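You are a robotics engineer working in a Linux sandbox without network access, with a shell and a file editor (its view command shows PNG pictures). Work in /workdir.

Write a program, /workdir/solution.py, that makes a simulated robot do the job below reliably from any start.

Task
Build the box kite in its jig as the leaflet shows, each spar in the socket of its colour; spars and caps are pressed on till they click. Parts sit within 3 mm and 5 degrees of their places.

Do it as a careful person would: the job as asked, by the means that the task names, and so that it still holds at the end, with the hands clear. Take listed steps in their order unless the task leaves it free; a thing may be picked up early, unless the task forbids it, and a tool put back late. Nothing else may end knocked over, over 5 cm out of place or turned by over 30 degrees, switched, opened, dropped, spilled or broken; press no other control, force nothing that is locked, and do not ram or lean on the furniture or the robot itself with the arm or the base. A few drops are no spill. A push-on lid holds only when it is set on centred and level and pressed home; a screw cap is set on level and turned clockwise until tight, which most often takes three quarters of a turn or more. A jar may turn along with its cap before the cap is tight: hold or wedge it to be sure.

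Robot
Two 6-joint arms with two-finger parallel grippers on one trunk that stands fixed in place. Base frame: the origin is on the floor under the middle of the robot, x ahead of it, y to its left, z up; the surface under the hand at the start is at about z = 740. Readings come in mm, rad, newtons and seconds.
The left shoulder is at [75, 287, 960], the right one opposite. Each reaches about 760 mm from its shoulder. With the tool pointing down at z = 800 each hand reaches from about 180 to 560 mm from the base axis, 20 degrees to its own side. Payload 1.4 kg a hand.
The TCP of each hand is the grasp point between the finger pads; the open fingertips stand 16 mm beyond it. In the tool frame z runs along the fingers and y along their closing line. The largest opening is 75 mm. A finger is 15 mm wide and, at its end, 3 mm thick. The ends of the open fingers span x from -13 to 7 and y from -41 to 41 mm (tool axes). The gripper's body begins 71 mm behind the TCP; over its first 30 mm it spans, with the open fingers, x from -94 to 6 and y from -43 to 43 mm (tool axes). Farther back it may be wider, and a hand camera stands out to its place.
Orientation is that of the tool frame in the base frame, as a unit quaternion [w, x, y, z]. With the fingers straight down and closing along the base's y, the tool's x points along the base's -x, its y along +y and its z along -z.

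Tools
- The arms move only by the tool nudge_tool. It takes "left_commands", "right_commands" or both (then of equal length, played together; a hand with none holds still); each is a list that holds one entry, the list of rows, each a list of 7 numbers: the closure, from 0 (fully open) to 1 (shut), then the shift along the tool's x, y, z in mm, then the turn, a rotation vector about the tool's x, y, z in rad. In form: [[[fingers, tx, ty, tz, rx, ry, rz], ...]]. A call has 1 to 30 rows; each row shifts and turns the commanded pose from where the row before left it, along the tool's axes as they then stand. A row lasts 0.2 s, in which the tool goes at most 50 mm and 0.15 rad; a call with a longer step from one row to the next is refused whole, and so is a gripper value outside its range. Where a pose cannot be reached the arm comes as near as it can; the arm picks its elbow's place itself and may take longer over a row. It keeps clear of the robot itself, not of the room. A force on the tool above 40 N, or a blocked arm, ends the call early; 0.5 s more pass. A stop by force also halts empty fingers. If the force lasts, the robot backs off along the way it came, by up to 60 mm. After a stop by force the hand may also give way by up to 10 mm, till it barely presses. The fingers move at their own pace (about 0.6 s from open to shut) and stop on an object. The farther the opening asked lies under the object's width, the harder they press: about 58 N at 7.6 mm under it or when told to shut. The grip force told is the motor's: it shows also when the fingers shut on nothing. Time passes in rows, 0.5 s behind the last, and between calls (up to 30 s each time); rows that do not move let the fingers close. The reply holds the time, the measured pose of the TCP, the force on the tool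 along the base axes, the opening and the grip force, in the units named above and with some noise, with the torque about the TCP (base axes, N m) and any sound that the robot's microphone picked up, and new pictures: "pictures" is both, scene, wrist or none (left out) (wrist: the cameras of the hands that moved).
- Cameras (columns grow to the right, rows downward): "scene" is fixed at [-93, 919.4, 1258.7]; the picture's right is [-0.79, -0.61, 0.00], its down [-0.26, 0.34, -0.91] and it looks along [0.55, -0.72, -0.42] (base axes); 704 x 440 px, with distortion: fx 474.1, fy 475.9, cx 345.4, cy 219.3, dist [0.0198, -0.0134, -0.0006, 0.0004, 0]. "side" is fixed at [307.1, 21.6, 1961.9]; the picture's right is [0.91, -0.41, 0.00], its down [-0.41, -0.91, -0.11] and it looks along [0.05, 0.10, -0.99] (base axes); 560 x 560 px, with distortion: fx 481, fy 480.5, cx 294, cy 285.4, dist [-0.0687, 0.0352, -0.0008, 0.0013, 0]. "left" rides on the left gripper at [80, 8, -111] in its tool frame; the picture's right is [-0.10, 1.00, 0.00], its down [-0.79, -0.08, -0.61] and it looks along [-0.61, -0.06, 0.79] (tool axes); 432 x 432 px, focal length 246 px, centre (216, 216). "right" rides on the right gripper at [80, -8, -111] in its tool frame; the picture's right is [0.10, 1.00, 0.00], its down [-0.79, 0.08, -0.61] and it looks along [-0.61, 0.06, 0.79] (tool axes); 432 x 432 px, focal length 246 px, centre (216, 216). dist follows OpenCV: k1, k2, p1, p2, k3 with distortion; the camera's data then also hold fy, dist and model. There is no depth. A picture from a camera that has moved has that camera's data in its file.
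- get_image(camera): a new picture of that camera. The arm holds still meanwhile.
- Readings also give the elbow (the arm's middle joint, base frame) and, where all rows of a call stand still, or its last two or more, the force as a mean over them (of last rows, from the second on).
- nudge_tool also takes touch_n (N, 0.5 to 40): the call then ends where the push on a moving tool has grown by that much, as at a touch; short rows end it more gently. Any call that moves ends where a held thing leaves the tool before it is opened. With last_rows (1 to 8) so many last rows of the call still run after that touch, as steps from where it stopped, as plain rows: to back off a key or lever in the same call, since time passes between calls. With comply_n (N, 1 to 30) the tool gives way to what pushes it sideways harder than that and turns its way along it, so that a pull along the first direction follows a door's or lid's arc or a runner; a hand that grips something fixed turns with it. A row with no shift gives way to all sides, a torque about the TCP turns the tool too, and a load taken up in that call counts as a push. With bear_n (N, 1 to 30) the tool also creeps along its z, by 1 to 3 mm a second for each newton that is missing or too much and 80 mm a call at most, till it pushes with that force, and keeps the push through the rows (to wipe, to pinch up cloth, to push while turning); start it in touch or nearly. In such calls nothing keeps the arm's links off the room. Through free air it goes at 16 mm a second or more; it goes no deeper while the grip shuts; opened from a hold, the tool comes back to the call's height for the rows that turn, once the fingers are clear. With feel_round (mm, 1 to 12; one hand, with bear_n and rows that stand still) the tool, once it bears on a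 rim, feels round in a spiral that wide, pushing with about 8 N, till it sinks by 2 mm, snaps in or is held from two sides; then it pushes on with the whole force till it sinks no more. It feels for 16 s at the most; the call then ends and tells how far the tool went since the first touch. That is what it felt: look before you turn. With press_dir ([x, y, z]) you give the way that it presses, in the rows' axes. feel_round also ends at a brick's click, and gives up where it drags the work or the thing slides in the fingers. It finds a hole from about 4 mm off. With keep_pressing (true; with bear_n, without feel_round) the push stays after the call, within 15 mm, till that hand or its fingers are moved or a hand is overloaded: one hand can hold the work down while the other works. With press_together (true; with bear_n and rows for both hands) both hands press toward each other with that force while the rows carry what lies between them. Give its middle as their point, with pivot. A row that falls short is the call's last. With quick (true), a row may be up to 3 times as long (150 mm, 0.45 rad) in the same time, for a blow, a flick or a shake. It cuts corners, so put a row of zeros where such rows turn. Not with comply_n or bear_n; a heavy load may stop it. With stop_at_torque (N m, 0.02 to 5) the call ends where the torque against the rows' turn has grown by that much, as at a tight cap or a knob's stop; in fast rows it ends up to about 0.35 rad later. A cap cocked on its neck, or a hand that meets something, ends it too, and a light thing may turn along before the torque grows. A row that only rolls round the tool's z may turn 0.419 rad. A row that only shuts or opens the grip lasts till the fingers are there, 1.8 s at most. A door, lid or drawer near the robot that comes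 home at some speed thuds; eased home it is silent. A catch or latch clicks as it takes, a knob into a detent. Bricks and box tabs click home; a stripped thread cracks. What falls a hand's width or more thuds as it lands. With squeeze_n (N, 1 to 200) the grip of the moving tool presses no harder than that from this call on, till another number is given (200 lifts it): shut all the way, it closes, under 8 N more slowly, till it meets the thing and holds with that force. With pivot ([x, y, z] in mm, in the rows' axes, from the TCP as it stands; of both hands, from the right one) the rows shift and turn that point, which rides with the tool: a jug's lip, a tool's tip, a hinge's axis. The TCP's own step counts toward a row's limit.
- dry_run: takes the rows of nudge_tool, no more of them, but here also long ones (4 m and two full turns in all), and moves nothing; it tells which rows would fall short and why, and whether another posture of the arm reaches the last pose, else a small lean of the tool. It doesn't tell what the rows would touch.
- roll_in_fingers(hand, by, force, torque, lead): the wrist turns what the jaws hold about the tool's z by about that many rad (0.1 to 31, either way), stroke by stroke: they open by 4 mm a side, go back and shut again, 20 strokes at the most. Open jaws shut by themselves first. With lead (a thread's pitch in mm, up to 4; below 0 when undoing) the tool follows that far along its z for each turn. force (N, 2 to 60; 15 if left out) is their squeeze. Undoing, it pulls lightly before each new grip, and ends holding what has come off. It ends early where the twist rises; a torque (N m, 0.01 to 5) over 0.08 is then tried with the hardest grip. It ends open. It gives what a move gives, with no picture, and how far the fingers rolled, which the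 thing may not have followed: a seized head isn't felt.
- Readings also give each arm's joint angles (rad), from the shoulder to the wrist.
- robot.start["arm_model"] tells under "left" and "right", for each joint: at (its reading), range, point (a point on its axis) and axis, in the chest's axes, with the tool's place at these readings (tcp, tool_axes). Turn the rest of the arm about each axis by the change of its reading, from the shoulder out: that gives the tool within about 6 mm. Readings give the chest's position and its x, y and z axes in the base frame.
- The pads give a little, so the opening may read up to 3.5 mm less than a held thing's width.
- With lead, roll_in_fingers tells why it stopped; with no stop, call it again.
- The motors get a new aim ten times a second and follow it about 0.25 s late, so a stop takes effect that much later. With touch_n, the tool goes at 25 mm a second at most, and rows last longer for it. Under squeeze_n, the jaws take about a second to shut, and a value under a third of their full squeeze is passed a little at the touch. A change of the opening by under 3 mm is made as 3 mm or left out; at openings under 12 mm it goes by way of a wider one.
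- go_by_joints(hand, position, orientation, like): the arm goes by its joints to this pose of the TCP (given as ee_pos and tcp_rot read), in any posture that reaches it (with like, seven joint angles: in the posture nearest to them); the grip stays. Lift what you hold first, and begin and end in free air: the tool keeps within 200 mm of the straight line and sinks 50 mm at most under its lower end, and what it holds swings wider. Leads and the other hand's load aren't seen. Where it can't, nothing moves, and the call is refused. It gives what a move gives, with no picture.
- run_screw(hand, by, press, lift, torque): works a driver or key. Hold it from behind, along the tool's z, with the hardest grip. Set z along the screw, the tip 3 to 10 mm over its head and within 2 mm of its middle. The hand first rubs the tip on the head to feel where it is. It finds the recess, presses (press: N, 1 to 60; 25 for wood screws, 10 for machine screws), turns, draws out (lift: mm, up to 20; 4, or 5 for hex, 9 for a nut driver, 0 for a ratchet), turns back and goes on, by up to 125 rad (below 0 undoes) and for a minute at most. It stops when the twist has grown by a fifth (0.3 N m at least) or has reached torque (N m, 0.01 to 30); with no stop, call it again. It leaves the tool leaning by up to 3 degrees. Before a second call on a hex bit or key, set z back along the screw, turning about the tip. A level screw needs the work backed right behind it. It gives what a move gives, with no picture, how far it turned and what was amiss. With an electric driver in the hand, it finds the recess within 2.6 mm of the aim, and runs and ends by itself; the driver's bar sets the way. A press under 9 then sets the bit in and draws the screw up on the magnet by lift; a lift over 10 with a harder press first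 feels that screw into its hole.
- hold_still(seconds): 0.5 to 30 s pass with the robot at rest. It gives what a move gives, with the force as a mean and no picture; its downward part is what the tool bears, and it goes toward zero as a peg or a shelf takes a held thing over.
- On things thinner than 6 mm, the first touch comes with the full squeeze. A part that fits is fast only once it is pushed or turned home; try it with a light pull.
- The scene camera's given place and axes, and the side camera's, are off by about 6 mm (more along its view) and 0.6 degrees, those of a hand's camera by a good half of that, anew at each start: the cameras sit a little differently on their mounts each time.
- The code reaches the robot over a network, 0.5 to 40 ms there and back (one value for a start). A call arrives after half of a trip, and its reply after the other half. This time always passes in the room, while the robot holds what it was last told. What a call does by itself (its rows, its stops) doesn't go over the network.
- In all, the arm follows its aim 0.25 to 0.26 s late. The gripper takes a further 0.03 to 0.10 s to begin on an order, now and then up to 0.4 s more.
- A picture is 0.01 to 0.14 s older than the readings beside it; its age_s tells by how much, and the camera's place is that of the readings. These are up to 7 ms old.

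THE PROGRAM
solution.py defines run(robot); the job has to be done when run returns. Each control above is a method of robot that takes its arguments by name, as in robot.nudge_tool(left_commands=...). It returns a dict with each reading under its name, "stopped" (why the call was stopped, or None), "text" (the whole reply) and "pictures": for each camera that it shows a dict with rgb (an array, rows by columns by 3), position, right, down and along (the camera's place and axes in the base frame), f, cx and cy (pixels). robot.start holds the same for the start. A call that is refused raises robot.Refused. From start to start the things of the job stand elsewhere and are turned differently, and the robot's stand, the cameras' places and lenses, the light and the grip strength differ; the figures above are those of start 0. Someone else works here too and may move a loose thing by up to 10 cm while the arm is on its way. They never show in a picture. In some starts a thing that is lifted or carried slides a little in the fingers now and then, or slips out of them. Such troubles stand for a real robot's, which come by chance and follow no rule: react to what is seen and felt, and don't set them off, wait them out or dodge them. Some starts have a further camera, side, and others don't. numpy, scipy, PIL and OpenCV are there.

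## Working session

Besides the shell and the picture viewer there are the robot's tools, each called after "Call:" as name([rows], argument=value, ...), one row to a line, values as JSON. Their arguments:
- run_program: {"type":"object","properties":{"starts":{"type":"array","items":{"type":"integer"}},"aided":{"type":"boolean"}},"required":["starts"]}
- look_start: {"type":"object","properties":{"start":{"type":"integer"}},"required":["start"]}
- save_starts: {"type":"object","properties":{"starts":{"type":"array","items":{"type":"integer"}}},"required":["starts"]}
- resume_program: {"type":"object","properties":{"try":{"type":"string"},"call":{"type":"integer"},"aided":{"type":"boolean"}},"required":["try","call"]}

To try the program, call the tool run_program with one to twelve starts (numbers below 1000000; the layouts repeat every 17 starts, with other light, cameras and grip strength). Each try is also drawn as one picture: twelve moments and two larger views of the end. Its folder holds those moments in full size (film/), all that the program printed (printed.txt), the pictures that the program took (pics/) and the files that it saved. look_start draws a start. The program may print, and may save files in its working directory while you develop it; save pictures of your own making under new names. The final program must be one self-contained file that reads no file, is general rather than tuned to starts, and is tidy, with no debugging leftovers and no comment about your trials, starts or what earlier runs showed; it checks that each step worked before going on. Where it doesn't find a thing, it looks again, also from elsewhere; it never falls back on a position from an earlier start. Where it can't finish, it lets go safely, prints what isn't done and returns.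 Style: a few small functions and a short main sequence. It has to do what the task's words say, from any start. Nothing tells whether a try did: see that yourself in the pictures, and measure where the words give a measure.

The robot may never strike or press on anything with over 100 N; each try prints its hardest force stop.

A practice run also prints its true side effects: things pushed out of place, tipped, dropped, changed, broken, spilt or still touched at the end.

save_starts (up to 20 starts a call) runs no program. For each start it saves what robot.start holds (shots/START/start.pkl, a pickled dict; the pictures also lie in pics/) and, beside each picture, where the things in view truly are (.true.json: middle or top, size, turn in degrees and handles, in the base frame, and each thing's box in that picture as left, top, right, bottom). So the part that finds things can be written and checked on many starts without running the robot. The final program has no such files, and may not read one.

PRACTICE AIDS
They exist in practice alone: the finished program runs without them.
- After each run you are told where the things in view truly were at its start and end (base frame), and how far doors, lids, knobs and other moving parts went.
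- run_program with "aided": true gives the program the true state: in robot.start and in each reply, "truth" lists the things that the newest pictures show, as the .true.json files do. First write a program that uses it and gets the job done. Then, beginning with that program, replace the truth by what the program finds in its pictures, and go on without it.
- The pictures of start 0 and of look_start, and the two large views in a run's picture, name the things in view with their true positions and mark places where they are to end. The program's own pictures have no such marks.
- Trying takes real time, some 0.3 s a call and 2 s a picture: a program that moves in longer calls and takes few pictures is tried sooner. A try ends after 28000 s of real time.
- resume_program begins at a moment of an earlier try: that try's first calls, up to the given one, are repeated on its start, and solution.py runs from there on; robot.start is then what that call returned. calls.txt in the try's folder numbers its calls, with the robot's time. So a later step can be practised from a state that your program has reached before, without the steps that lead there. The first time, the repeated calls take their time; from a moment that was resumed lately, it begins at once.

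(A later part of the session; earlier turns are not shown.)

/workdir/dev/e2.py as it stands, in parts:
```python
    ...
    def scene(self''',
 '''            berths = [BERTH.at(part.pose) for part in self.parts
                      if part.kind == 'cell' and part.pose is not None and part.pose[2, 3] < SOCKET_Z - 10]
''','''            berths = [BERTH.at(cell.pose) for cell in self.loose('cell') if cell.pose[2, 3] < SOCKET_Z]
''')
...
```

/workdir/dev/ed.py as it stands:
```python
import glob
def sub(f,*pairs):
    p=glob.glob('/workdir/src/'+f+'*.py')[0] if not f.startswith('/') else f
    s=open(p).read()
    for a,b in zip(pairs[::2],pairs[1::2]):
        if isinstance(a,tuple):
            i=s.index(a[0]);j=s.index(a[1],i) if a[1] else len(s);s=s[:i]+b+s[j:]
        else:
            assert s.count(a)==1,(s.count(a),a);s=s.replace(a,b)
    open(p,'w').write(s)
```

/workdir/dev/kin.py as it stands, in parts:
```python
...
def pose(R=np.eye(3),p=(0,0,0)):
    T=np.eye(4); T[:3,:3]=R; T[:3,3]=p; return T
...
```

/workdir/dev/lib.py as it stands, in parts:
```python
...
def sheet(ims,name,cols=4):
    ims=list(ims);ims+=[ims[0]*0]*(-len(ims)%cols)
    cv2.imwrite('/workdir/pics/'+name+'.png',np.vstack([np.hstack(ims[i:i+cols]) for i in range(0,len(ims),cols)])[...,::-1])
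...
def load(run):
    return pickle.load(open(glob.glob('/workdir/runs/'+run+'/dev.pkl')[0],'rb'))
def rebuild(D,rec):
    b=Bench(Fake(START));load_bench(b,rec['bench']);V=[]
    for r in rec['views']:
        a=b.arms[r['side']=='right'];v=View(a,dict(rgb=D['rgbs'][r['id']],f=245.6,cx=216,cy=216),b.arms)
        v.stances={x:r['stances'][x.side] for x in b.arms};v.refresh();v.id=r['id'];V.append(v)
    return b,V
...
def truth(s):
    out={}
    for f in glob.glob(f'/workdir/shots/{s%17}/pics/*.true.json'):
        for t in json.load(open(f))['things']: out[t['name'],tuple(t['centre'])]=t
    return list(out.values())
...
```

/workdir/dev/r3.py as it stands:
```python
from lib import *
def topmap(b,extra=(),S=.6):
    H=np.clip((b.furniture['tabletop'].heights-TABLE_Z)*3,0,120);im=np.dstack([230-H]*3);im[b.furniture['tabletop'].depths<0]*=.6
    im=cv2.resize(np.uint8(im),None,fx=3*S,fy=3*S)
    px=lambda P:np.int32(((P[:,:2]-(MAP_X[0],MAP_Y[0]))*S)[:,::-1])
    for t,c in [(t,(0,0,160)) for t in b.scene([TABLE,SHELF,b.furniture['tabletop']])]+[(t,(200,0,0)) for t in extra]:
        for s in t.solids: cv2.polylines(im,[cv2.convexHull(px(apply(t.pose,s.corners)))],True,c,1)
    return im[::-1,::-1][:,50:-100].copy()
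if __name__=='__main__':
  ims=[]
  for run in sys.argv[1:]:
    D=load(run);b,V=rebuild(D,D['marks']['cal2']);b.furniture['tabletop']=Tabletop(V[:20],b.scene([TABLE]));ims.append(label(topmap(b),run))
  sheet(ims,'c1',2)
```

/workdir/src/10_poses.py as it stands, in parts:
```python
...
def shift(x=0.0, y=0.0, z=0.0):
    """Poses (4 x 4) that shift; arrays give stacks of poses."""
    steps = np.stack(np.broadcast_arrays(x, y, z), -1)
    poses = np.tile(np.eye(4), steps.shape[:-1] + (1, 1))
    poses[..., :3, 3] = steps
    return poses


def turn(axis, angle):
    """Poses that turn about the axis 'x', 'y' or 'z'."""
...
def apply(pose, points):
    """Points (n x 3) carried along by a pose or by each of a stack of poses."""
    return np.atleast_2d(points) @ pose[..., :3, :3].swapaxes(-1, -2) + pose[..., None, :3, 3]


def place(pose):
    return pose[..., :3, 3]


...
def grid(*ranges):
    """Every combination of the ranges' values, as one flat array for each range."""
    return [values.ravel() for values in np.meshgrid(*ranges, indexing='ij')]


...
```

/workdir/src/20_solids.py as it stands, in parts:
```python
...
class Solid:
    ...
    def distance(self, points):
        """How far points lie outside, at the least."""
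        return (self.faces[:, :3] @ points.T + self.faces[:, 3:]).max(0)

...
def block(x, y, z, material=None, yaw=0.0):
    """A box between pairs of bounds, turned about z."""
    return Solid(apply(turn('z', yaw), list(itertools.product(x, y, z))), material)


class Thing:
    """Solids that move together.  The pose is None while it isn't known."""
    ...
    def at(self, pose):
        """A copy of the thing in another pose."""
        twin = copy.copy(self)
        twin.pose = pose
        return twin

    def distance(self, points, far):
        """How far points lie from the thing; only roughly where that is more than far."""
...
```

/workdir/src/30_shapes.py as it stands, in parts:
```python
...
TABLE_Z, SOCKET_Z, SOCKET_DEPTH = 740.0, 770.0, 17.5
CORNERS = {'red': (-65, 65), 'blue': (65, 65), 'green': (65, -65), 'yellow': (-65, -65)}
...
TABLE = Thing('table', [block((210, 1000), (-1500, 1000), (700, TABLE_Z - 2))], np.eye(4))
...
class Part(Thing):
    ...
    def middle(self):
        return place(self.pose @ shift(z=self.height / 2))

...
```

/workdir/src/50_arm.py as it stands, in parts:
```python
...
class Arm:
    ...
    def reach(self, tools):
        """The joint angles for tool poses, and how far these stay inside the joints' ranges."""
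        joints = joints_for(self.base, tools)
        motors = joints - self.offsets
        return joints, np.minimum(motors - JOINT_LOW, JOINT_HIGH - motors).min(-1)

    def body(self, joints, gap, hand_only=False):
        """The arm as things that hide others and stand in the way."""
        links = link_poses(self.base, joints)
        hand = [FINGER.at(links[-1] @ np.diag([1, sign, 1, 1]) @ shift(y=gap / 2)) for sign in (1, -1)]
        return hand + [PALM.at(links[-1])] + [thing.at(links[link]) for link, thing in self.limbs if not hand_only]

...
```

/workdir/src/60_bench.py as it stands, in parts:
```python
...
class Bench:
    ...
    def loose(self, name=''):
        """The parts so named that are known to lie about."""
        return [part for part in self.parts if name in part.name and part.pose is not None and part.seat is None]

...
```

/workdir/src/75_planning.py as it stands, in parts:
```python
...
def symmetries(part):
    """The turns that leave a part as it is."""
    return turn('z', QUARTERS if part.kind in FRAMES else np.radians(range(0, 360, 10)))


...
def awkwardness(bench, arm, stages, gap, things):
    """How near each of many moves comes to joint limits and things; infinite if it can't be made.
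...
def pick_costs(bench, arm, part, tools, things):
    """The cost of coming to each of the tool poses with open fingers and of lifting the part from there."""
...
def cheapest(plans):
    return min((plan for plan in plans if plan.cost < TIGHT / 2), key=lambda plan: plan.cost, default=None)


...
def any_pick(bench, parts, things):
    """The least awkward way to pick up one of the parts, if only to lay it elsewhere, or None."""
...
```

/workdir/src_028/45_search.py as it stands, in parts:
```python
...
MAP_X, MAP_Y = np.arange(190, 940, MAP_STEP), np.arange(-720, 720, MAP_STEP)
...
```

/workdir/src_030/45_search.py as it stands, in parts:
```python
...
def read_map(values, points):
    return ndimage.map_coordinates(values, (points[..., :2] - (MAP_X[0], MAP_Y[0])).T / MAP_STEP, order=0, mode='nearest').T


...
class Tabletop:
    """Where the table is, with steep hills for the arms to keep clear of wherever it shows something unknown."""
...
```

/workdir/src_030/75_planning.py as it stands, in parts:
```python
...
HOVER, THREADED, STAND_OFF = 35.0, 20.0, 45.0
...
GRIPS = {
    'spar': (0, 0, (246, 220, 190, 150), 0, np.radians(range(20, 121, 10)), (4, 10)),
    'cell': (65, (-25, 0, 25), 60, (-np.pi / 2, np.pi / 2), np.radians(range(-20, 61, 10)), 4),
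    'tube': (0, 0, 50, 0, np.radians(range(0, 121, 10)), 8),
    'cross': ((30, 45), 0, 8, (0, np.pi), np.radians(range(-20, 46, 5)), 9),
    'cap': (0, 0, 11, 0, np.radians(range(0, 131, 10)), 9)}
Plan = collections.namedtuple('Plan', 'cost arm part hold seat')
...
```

```bash
cd /workdir/dev; python3 - <<'E'
from lib import *
ims=[]
for s in (4,7):
    im=cv2.imread(glob.glob(f'/workdir/shots/{s}/pics/*scene.png')[0])[...,::-1];ims.append(cv2.resize(im,(1056,660),interpolation=cv2.INTER_CUBIC))
sheet(ims,'c1',1)
D=load('029_start4');print({t['name']:(t['centre'],t.get('size')) for t in D['truth0']+D['truth'] if not any(w in t['name'] for w in('long','cap','cell','spacer'))})
print([ (t['name'],t['centre'],t.get('size')) for t in truth(0) if 'rung' in t['name']])
E
```

```text
{'head cross': ([471.0, 65.0, 988.0], [146.0, 146.0, 16.0]), 'green rung': ([376.0, -456.0, 782.0], [14.0, 14.0, 67.0]), 'foot cross': ([470.0, 65.0, 759.0], [147.0, 147.0, 22.0])}
[('red rung', [326.0, -448.0, 782.0], [14.0, 14.0, 67.0])]
```

View /workdir/pics/c1.png

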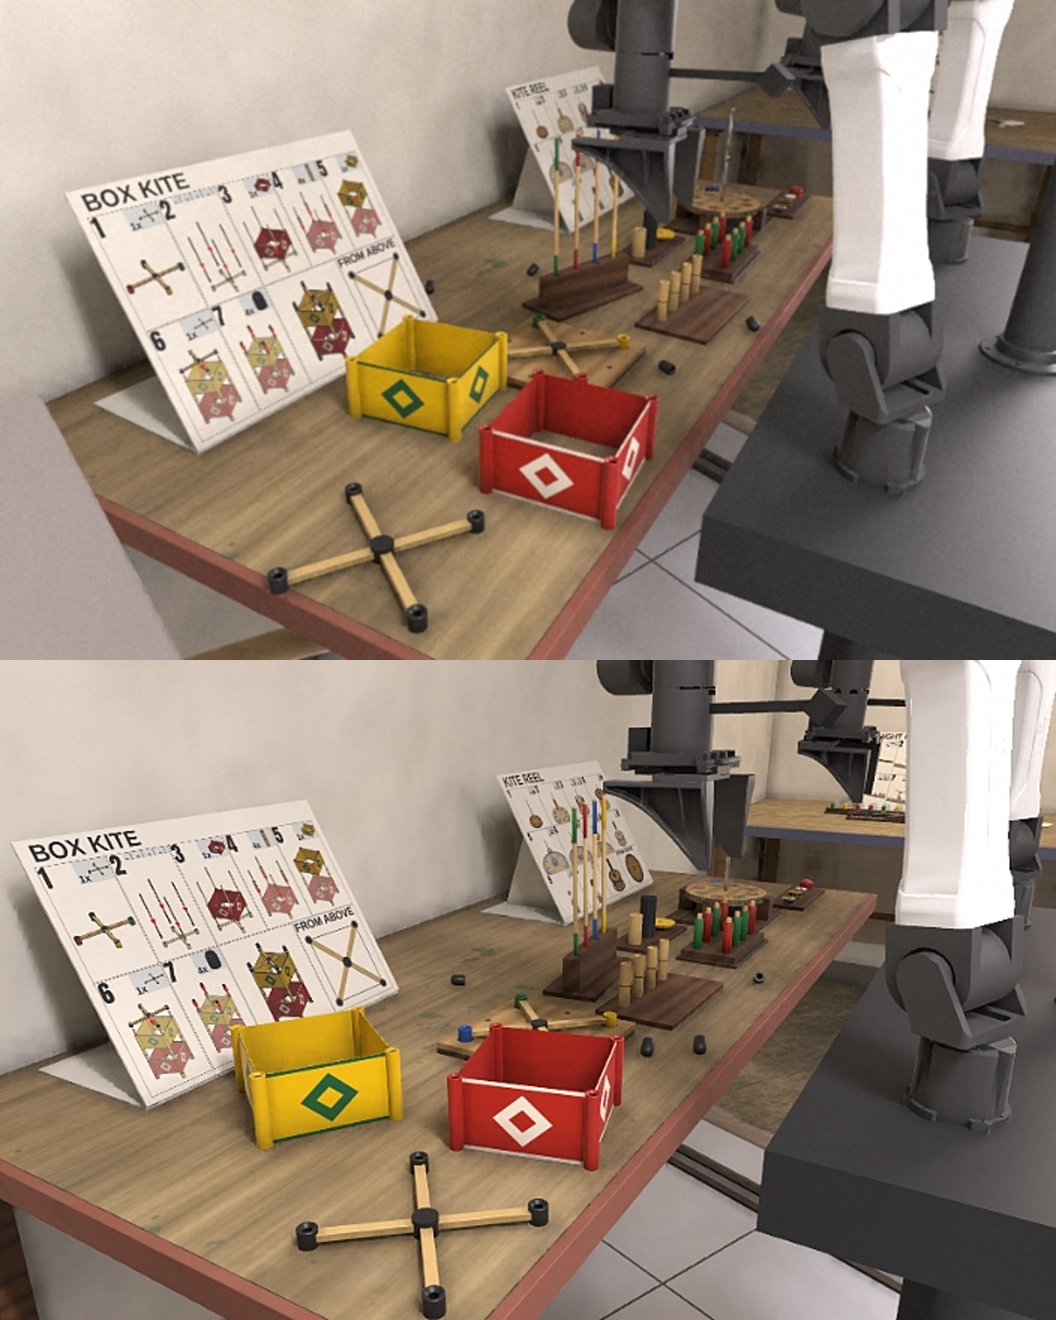

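```bash
cd /workdir/dev; cat > r4.py <<'E'
from r3 import *
ims=[];S=1.2
for run in sys.argv[1:]:
    D=load(run);b,V=rebuild(D,D['marks']['cal2']);b.furniture['tabletop']=Tabletop(V[:20],b.scene([TABLE]))
    for p in b.parts[:4]: p.seat=shift(*CORNERS[p.colour],-17.5);p.pose=b.jig.pose@p.seat
    cap=max(b.loose('cap'),key=lambda c:c.middle[0]);im=topmap(b,S=S);H,W=im.shape[:2]
    for c in b.loose('cap'): c.pose=None
    for x in range(580,760,15):
        for y in range(-400,60,25):
            cs=[]
            for yaw in (0,np.pi/2):
                cap.pose=shift(x,y,748.5)@turn('z',yaw+np.arctan2(y+300,x-60))@turn('y',np.pi/2)@shift(z=-10.5)
                p=any_pick(b,[cap],b.scene());cs.append(p.cost if p else 99)
            u,v=W+100-int((y-MAP_Y[0])*S),H-int((x-MAP_X[0])*S)
            cv2.putText(im,''.join('%d'%min(c,9) if c<50 else '-' for c in cs),(u-9,v+4),0,.4,(200,0,0),1)
    ims.append(im[150:650,650:1450])
sheet(ims,'c'+sys.argv[1][-1],1)
E
(python3 r4.py 029_start4 & python3 r4.py 029_start7; wait); python3 -c "
import cv2,numpy as np
cv2.imwrite('/workdir/pics/c1.png',np.vstack([cv2.imread('/workdir/pics/c%d.png'%k) for k in (4,7)]))"
```

```text
(no output)
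```

View /workdir/pics/c1.png

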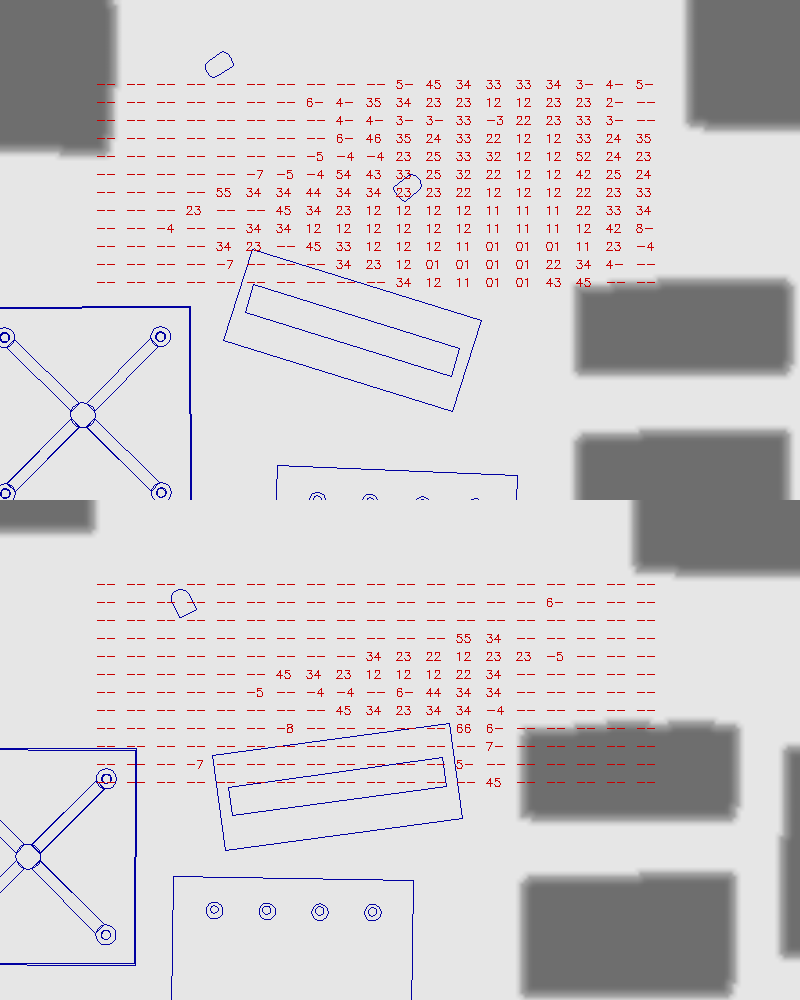

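```bash
cd /workdir/dev; cat > e3.py <<'E'
from ed import sub
sub('75',"""    'cap': (0, 0, 11, 0, np.radians(range(0, 131, 10)), 9)}""","""    'cap': (0, 0, 11, 0, np.radians(range(0, 131, 10)), 9),
    'rake': (65, (-45, -35, -20, 0, 20, 35, 45), 66, (-np.pi / 2, np.pi / 2), np.radians(range(30, 81, 10)), 6)}""",
 'def grips(part):','def grips(part, use=None):',
 'with which the part can be put on."""','with which the part can be put on or put to another use."""',
 'grid(*GRIPS[part.kind])','grid(*GRIPS[use or part.kind])',
 ('def rake_plan',None),'''def rake_strokes(bench, cell, part):
    """Random free strokes of a cell set over a part: five poses of each, where the part ends, and the room left."""
    count, spread = 300000, bench.random.uniform
    yaws, inside = spread(0, 2 * np.pi, count), spread(-1, 1, (count, 2)) * (50 - part.height / 2)
    drags = np.c_[spread(-1, 1, count) * 400, spread(-1, 1, count)**3 * 200]
    drags[::2] = drags[::2, ::-1]
    ground = np.stack(grid(MAP_X, MAP_Y, TABLE_Z + 3), -1)
    free = np.min([thing.distance(ground, 35) for thing in bench.scene([cell, part, TABLE])], 0).reshape(len(MAP_X), -1)
    starts, room = shift(*part.middle[:2], TABLE_Z) @ turn('z', yaws) @ shift(*-inside.T), np.full(count, 25.0)
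    for share in np.linspace(1, 0, 9):
        rims = apply(starts @ shift(*(share * drags).T), cell.skin[cell.skin[:, 2] > 70][::2])
        room = np.minimum(room, read_map(free, rims).min(1))
        starts, inside, drags, room = (values[room > 7] for values in (starts, inside, drags, room))
    strokes = np.array([starts @ shift(*(share * drags).T) for share in np.linspace(0, 1, 5)])
    return strokes, place(strokes[-1] @ shift(*np.clip(inside - drags, -55, 55).T, part.high[0])), room


def rake_plan(bench, part, things):
    """How a loose cell can draw a part to where a hand gets at it among the things; or None.

    The plan's seat is the cell's first and last pose on the table.
    """
    plans = []
    for cell in bench.loose('cell'):
        strokes, ends, room = rake_strokes(bench, cell, part)
        pinches = [pick_costs(bench, arm, part, shift(*ends.T) @ turn('z', np.arctan2(*(ends - place(arm.base)).T[1::-1]))
                              @ shift(10) @ turn('y', np.pi - lean) @ shift(z=-10), things)
                   for arm in bench.arms for lean in (0.2, 0.45, 0.6, 0.7, 0.8)]
        worth = np.min(pinches, 0) - room / 6 + TIGHT * (cell.distance(ends, 35) < 20)
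        best = np.argsort(worth)[:min((worth < TIGHT / 2).sum(), 3000)]
        poses = np.array([shift(z=HOVER) @ strokes[0, best], *strokes[:, best], shift(z=HOVER) @ strokes[-1, best]])
        holds = symmetries(cell)[:, None] @ grips(cell, 'rake')
        print('  rake', cell.name, len(ends), len(best))  # dev
        for arm in bench.arms if len(best) else []:
            picks = pick_costs(bench, arm, cell, cell.pose @ holds, bench.scene())
            for k in np.flatnonzero(picks.min(0) < TIGHT):
                costs = worth[best] + awkwardness(bench, arm, poses @ holds[0, k], 0, bench.scene([cell, part]))
                side = picks[:, k].argmin()
                stroke = poses[[1, -2], costs.argmin()] @ inv(symmetries(cell)[side])
                plans.append(Plan(costs.min() + picks[side, k], arm, cell, holds[side, k], stroke))
    return cheapest(plans)
''')
E
python3 e3.py; cat > r2.py <<'E'
from r3 import *
ims=[]
for run in sys.argv[1:]:
  for seated in (0,1):
    D=load(run);b,V=rebuild(D,D['marks']['cal2']);b.furniture['tabletop']=Tabletop(V[:20],b.scene([TABLE]))
    cap=max(b.loose('cap'),key=lambda c:c.middle[0])
    if seated:
        for p in b.parts[:4]: p.seat=shift(*CORNERS[p.colour],-17.5);p.pose=b.jig.pose@p.seat
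        for c in b.loose('cap'):
            if c is not cap and c.middle[0]>590: c.pose=None
    then=b.scene(b.loose())+[Thing('kite', [block((-73, 73), (-73, 73), (0, 250))], b.jig.pose)]
    t=time.time();p=rake_plan(b,cap,then);ex=[]
    if p:
        loc=apply(inv(p.seat[1]),cap.middle)[0];end=apply(p.seat[1],np.clip(loc,-55,55))[0];ex=[p.part.at(s) for s in p.seat]+[cap.at(shift(*end))]
        print(run,seated,round(p.cost,1),p.arm.side,p.part.name,place(p.hold).round(),np.degrees(np.arccos(-p.hold[2,2])).round(),end.round(),[round(norm((end-place(a.base))[:2])) for a in b.arms],p.arm.reach(p.seat[0]@p.hold)[0],round(time.time()-t,1))
        ex+=p.arm.body(p.arm.reach(p.seat[0]@p.hold)[0],0)
    else: print(run,seated,'none',round(time.time()-t,1))
    ims.append(topmap(b,ex))
sheet(ims,'c1',2)
E
/usr/bin/time -v python3 r2.py 029_start4 029_start7 029_start13 2>&1 | grep -E 'start|rake|Maximum res|Error|line'
```

```text
bash: line 402: /usr/bin/time: No such file or directory
```

View /workdir/pics/c1.png

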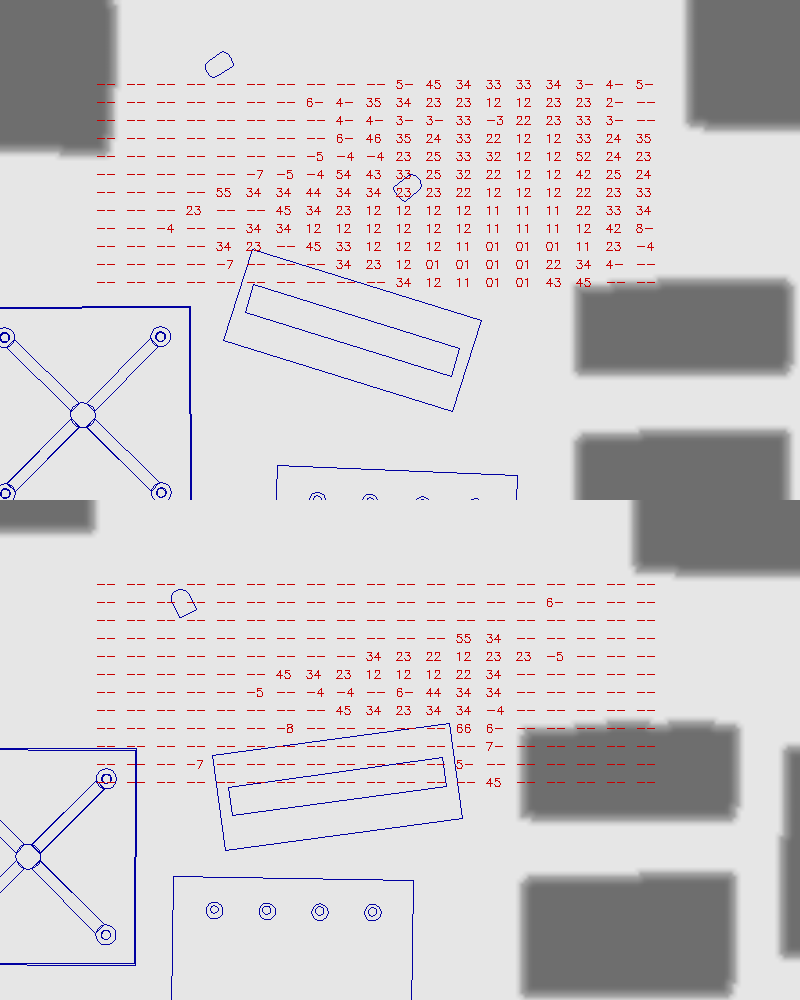

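```bash
cd /workdir/dev; echo "import resource;print(resource.getrusage(0).ru_maxrss/1000)" >> r2.py; python3 r2.py 029_start4 029_start7 029_start13
```

```text
  rake red cell 26572 51
  rake yellow cell 26864 45
029_start4 0 none 12.3
  rake red cell 30647 231
  rake yellow cell 30936 217
029_start4 1 1.8 right red cell [-65. -40.  70.] 50.0 [ 703. -277.  749.] [859, 652] [0.35 1.31 0.64 0.33 0.13 0.1 ] 14.3
  rake red cell 39686 0
  rake yellow cell 40131 105
029_start7 0 -1.4 left yellow cell [65.  5. 70.] 50.0 [700. 283. 749.] [631, 878] [-0.41  1.19  0.87  0.3   0.38  0.35] 14.1
  rake red cell 39686 0
  rake yellow cell 40131 105
029_start7 1 none 14.2
  rake red cell 123843 3000
  rake yellow cell 124286 3000
029_start13 0 -2.7 right red cell [ 15. -65.  69.] 60.0 [ 704. -205.  748.] [809, 633] [ 0.06  1.18  1.01 -0.03  0.42  0.26] 99.8
  rake red cell 133509 3000
  rake yellow cell 133973 3000
029_start13 1 -3.1 right red cell [-65. -24.  71.] 40.0 [ 701. -278.  748.] [855, 623] [ 0.37  1.02  1.11  0.33  0.   -0.01] 140.9
2526.104
```

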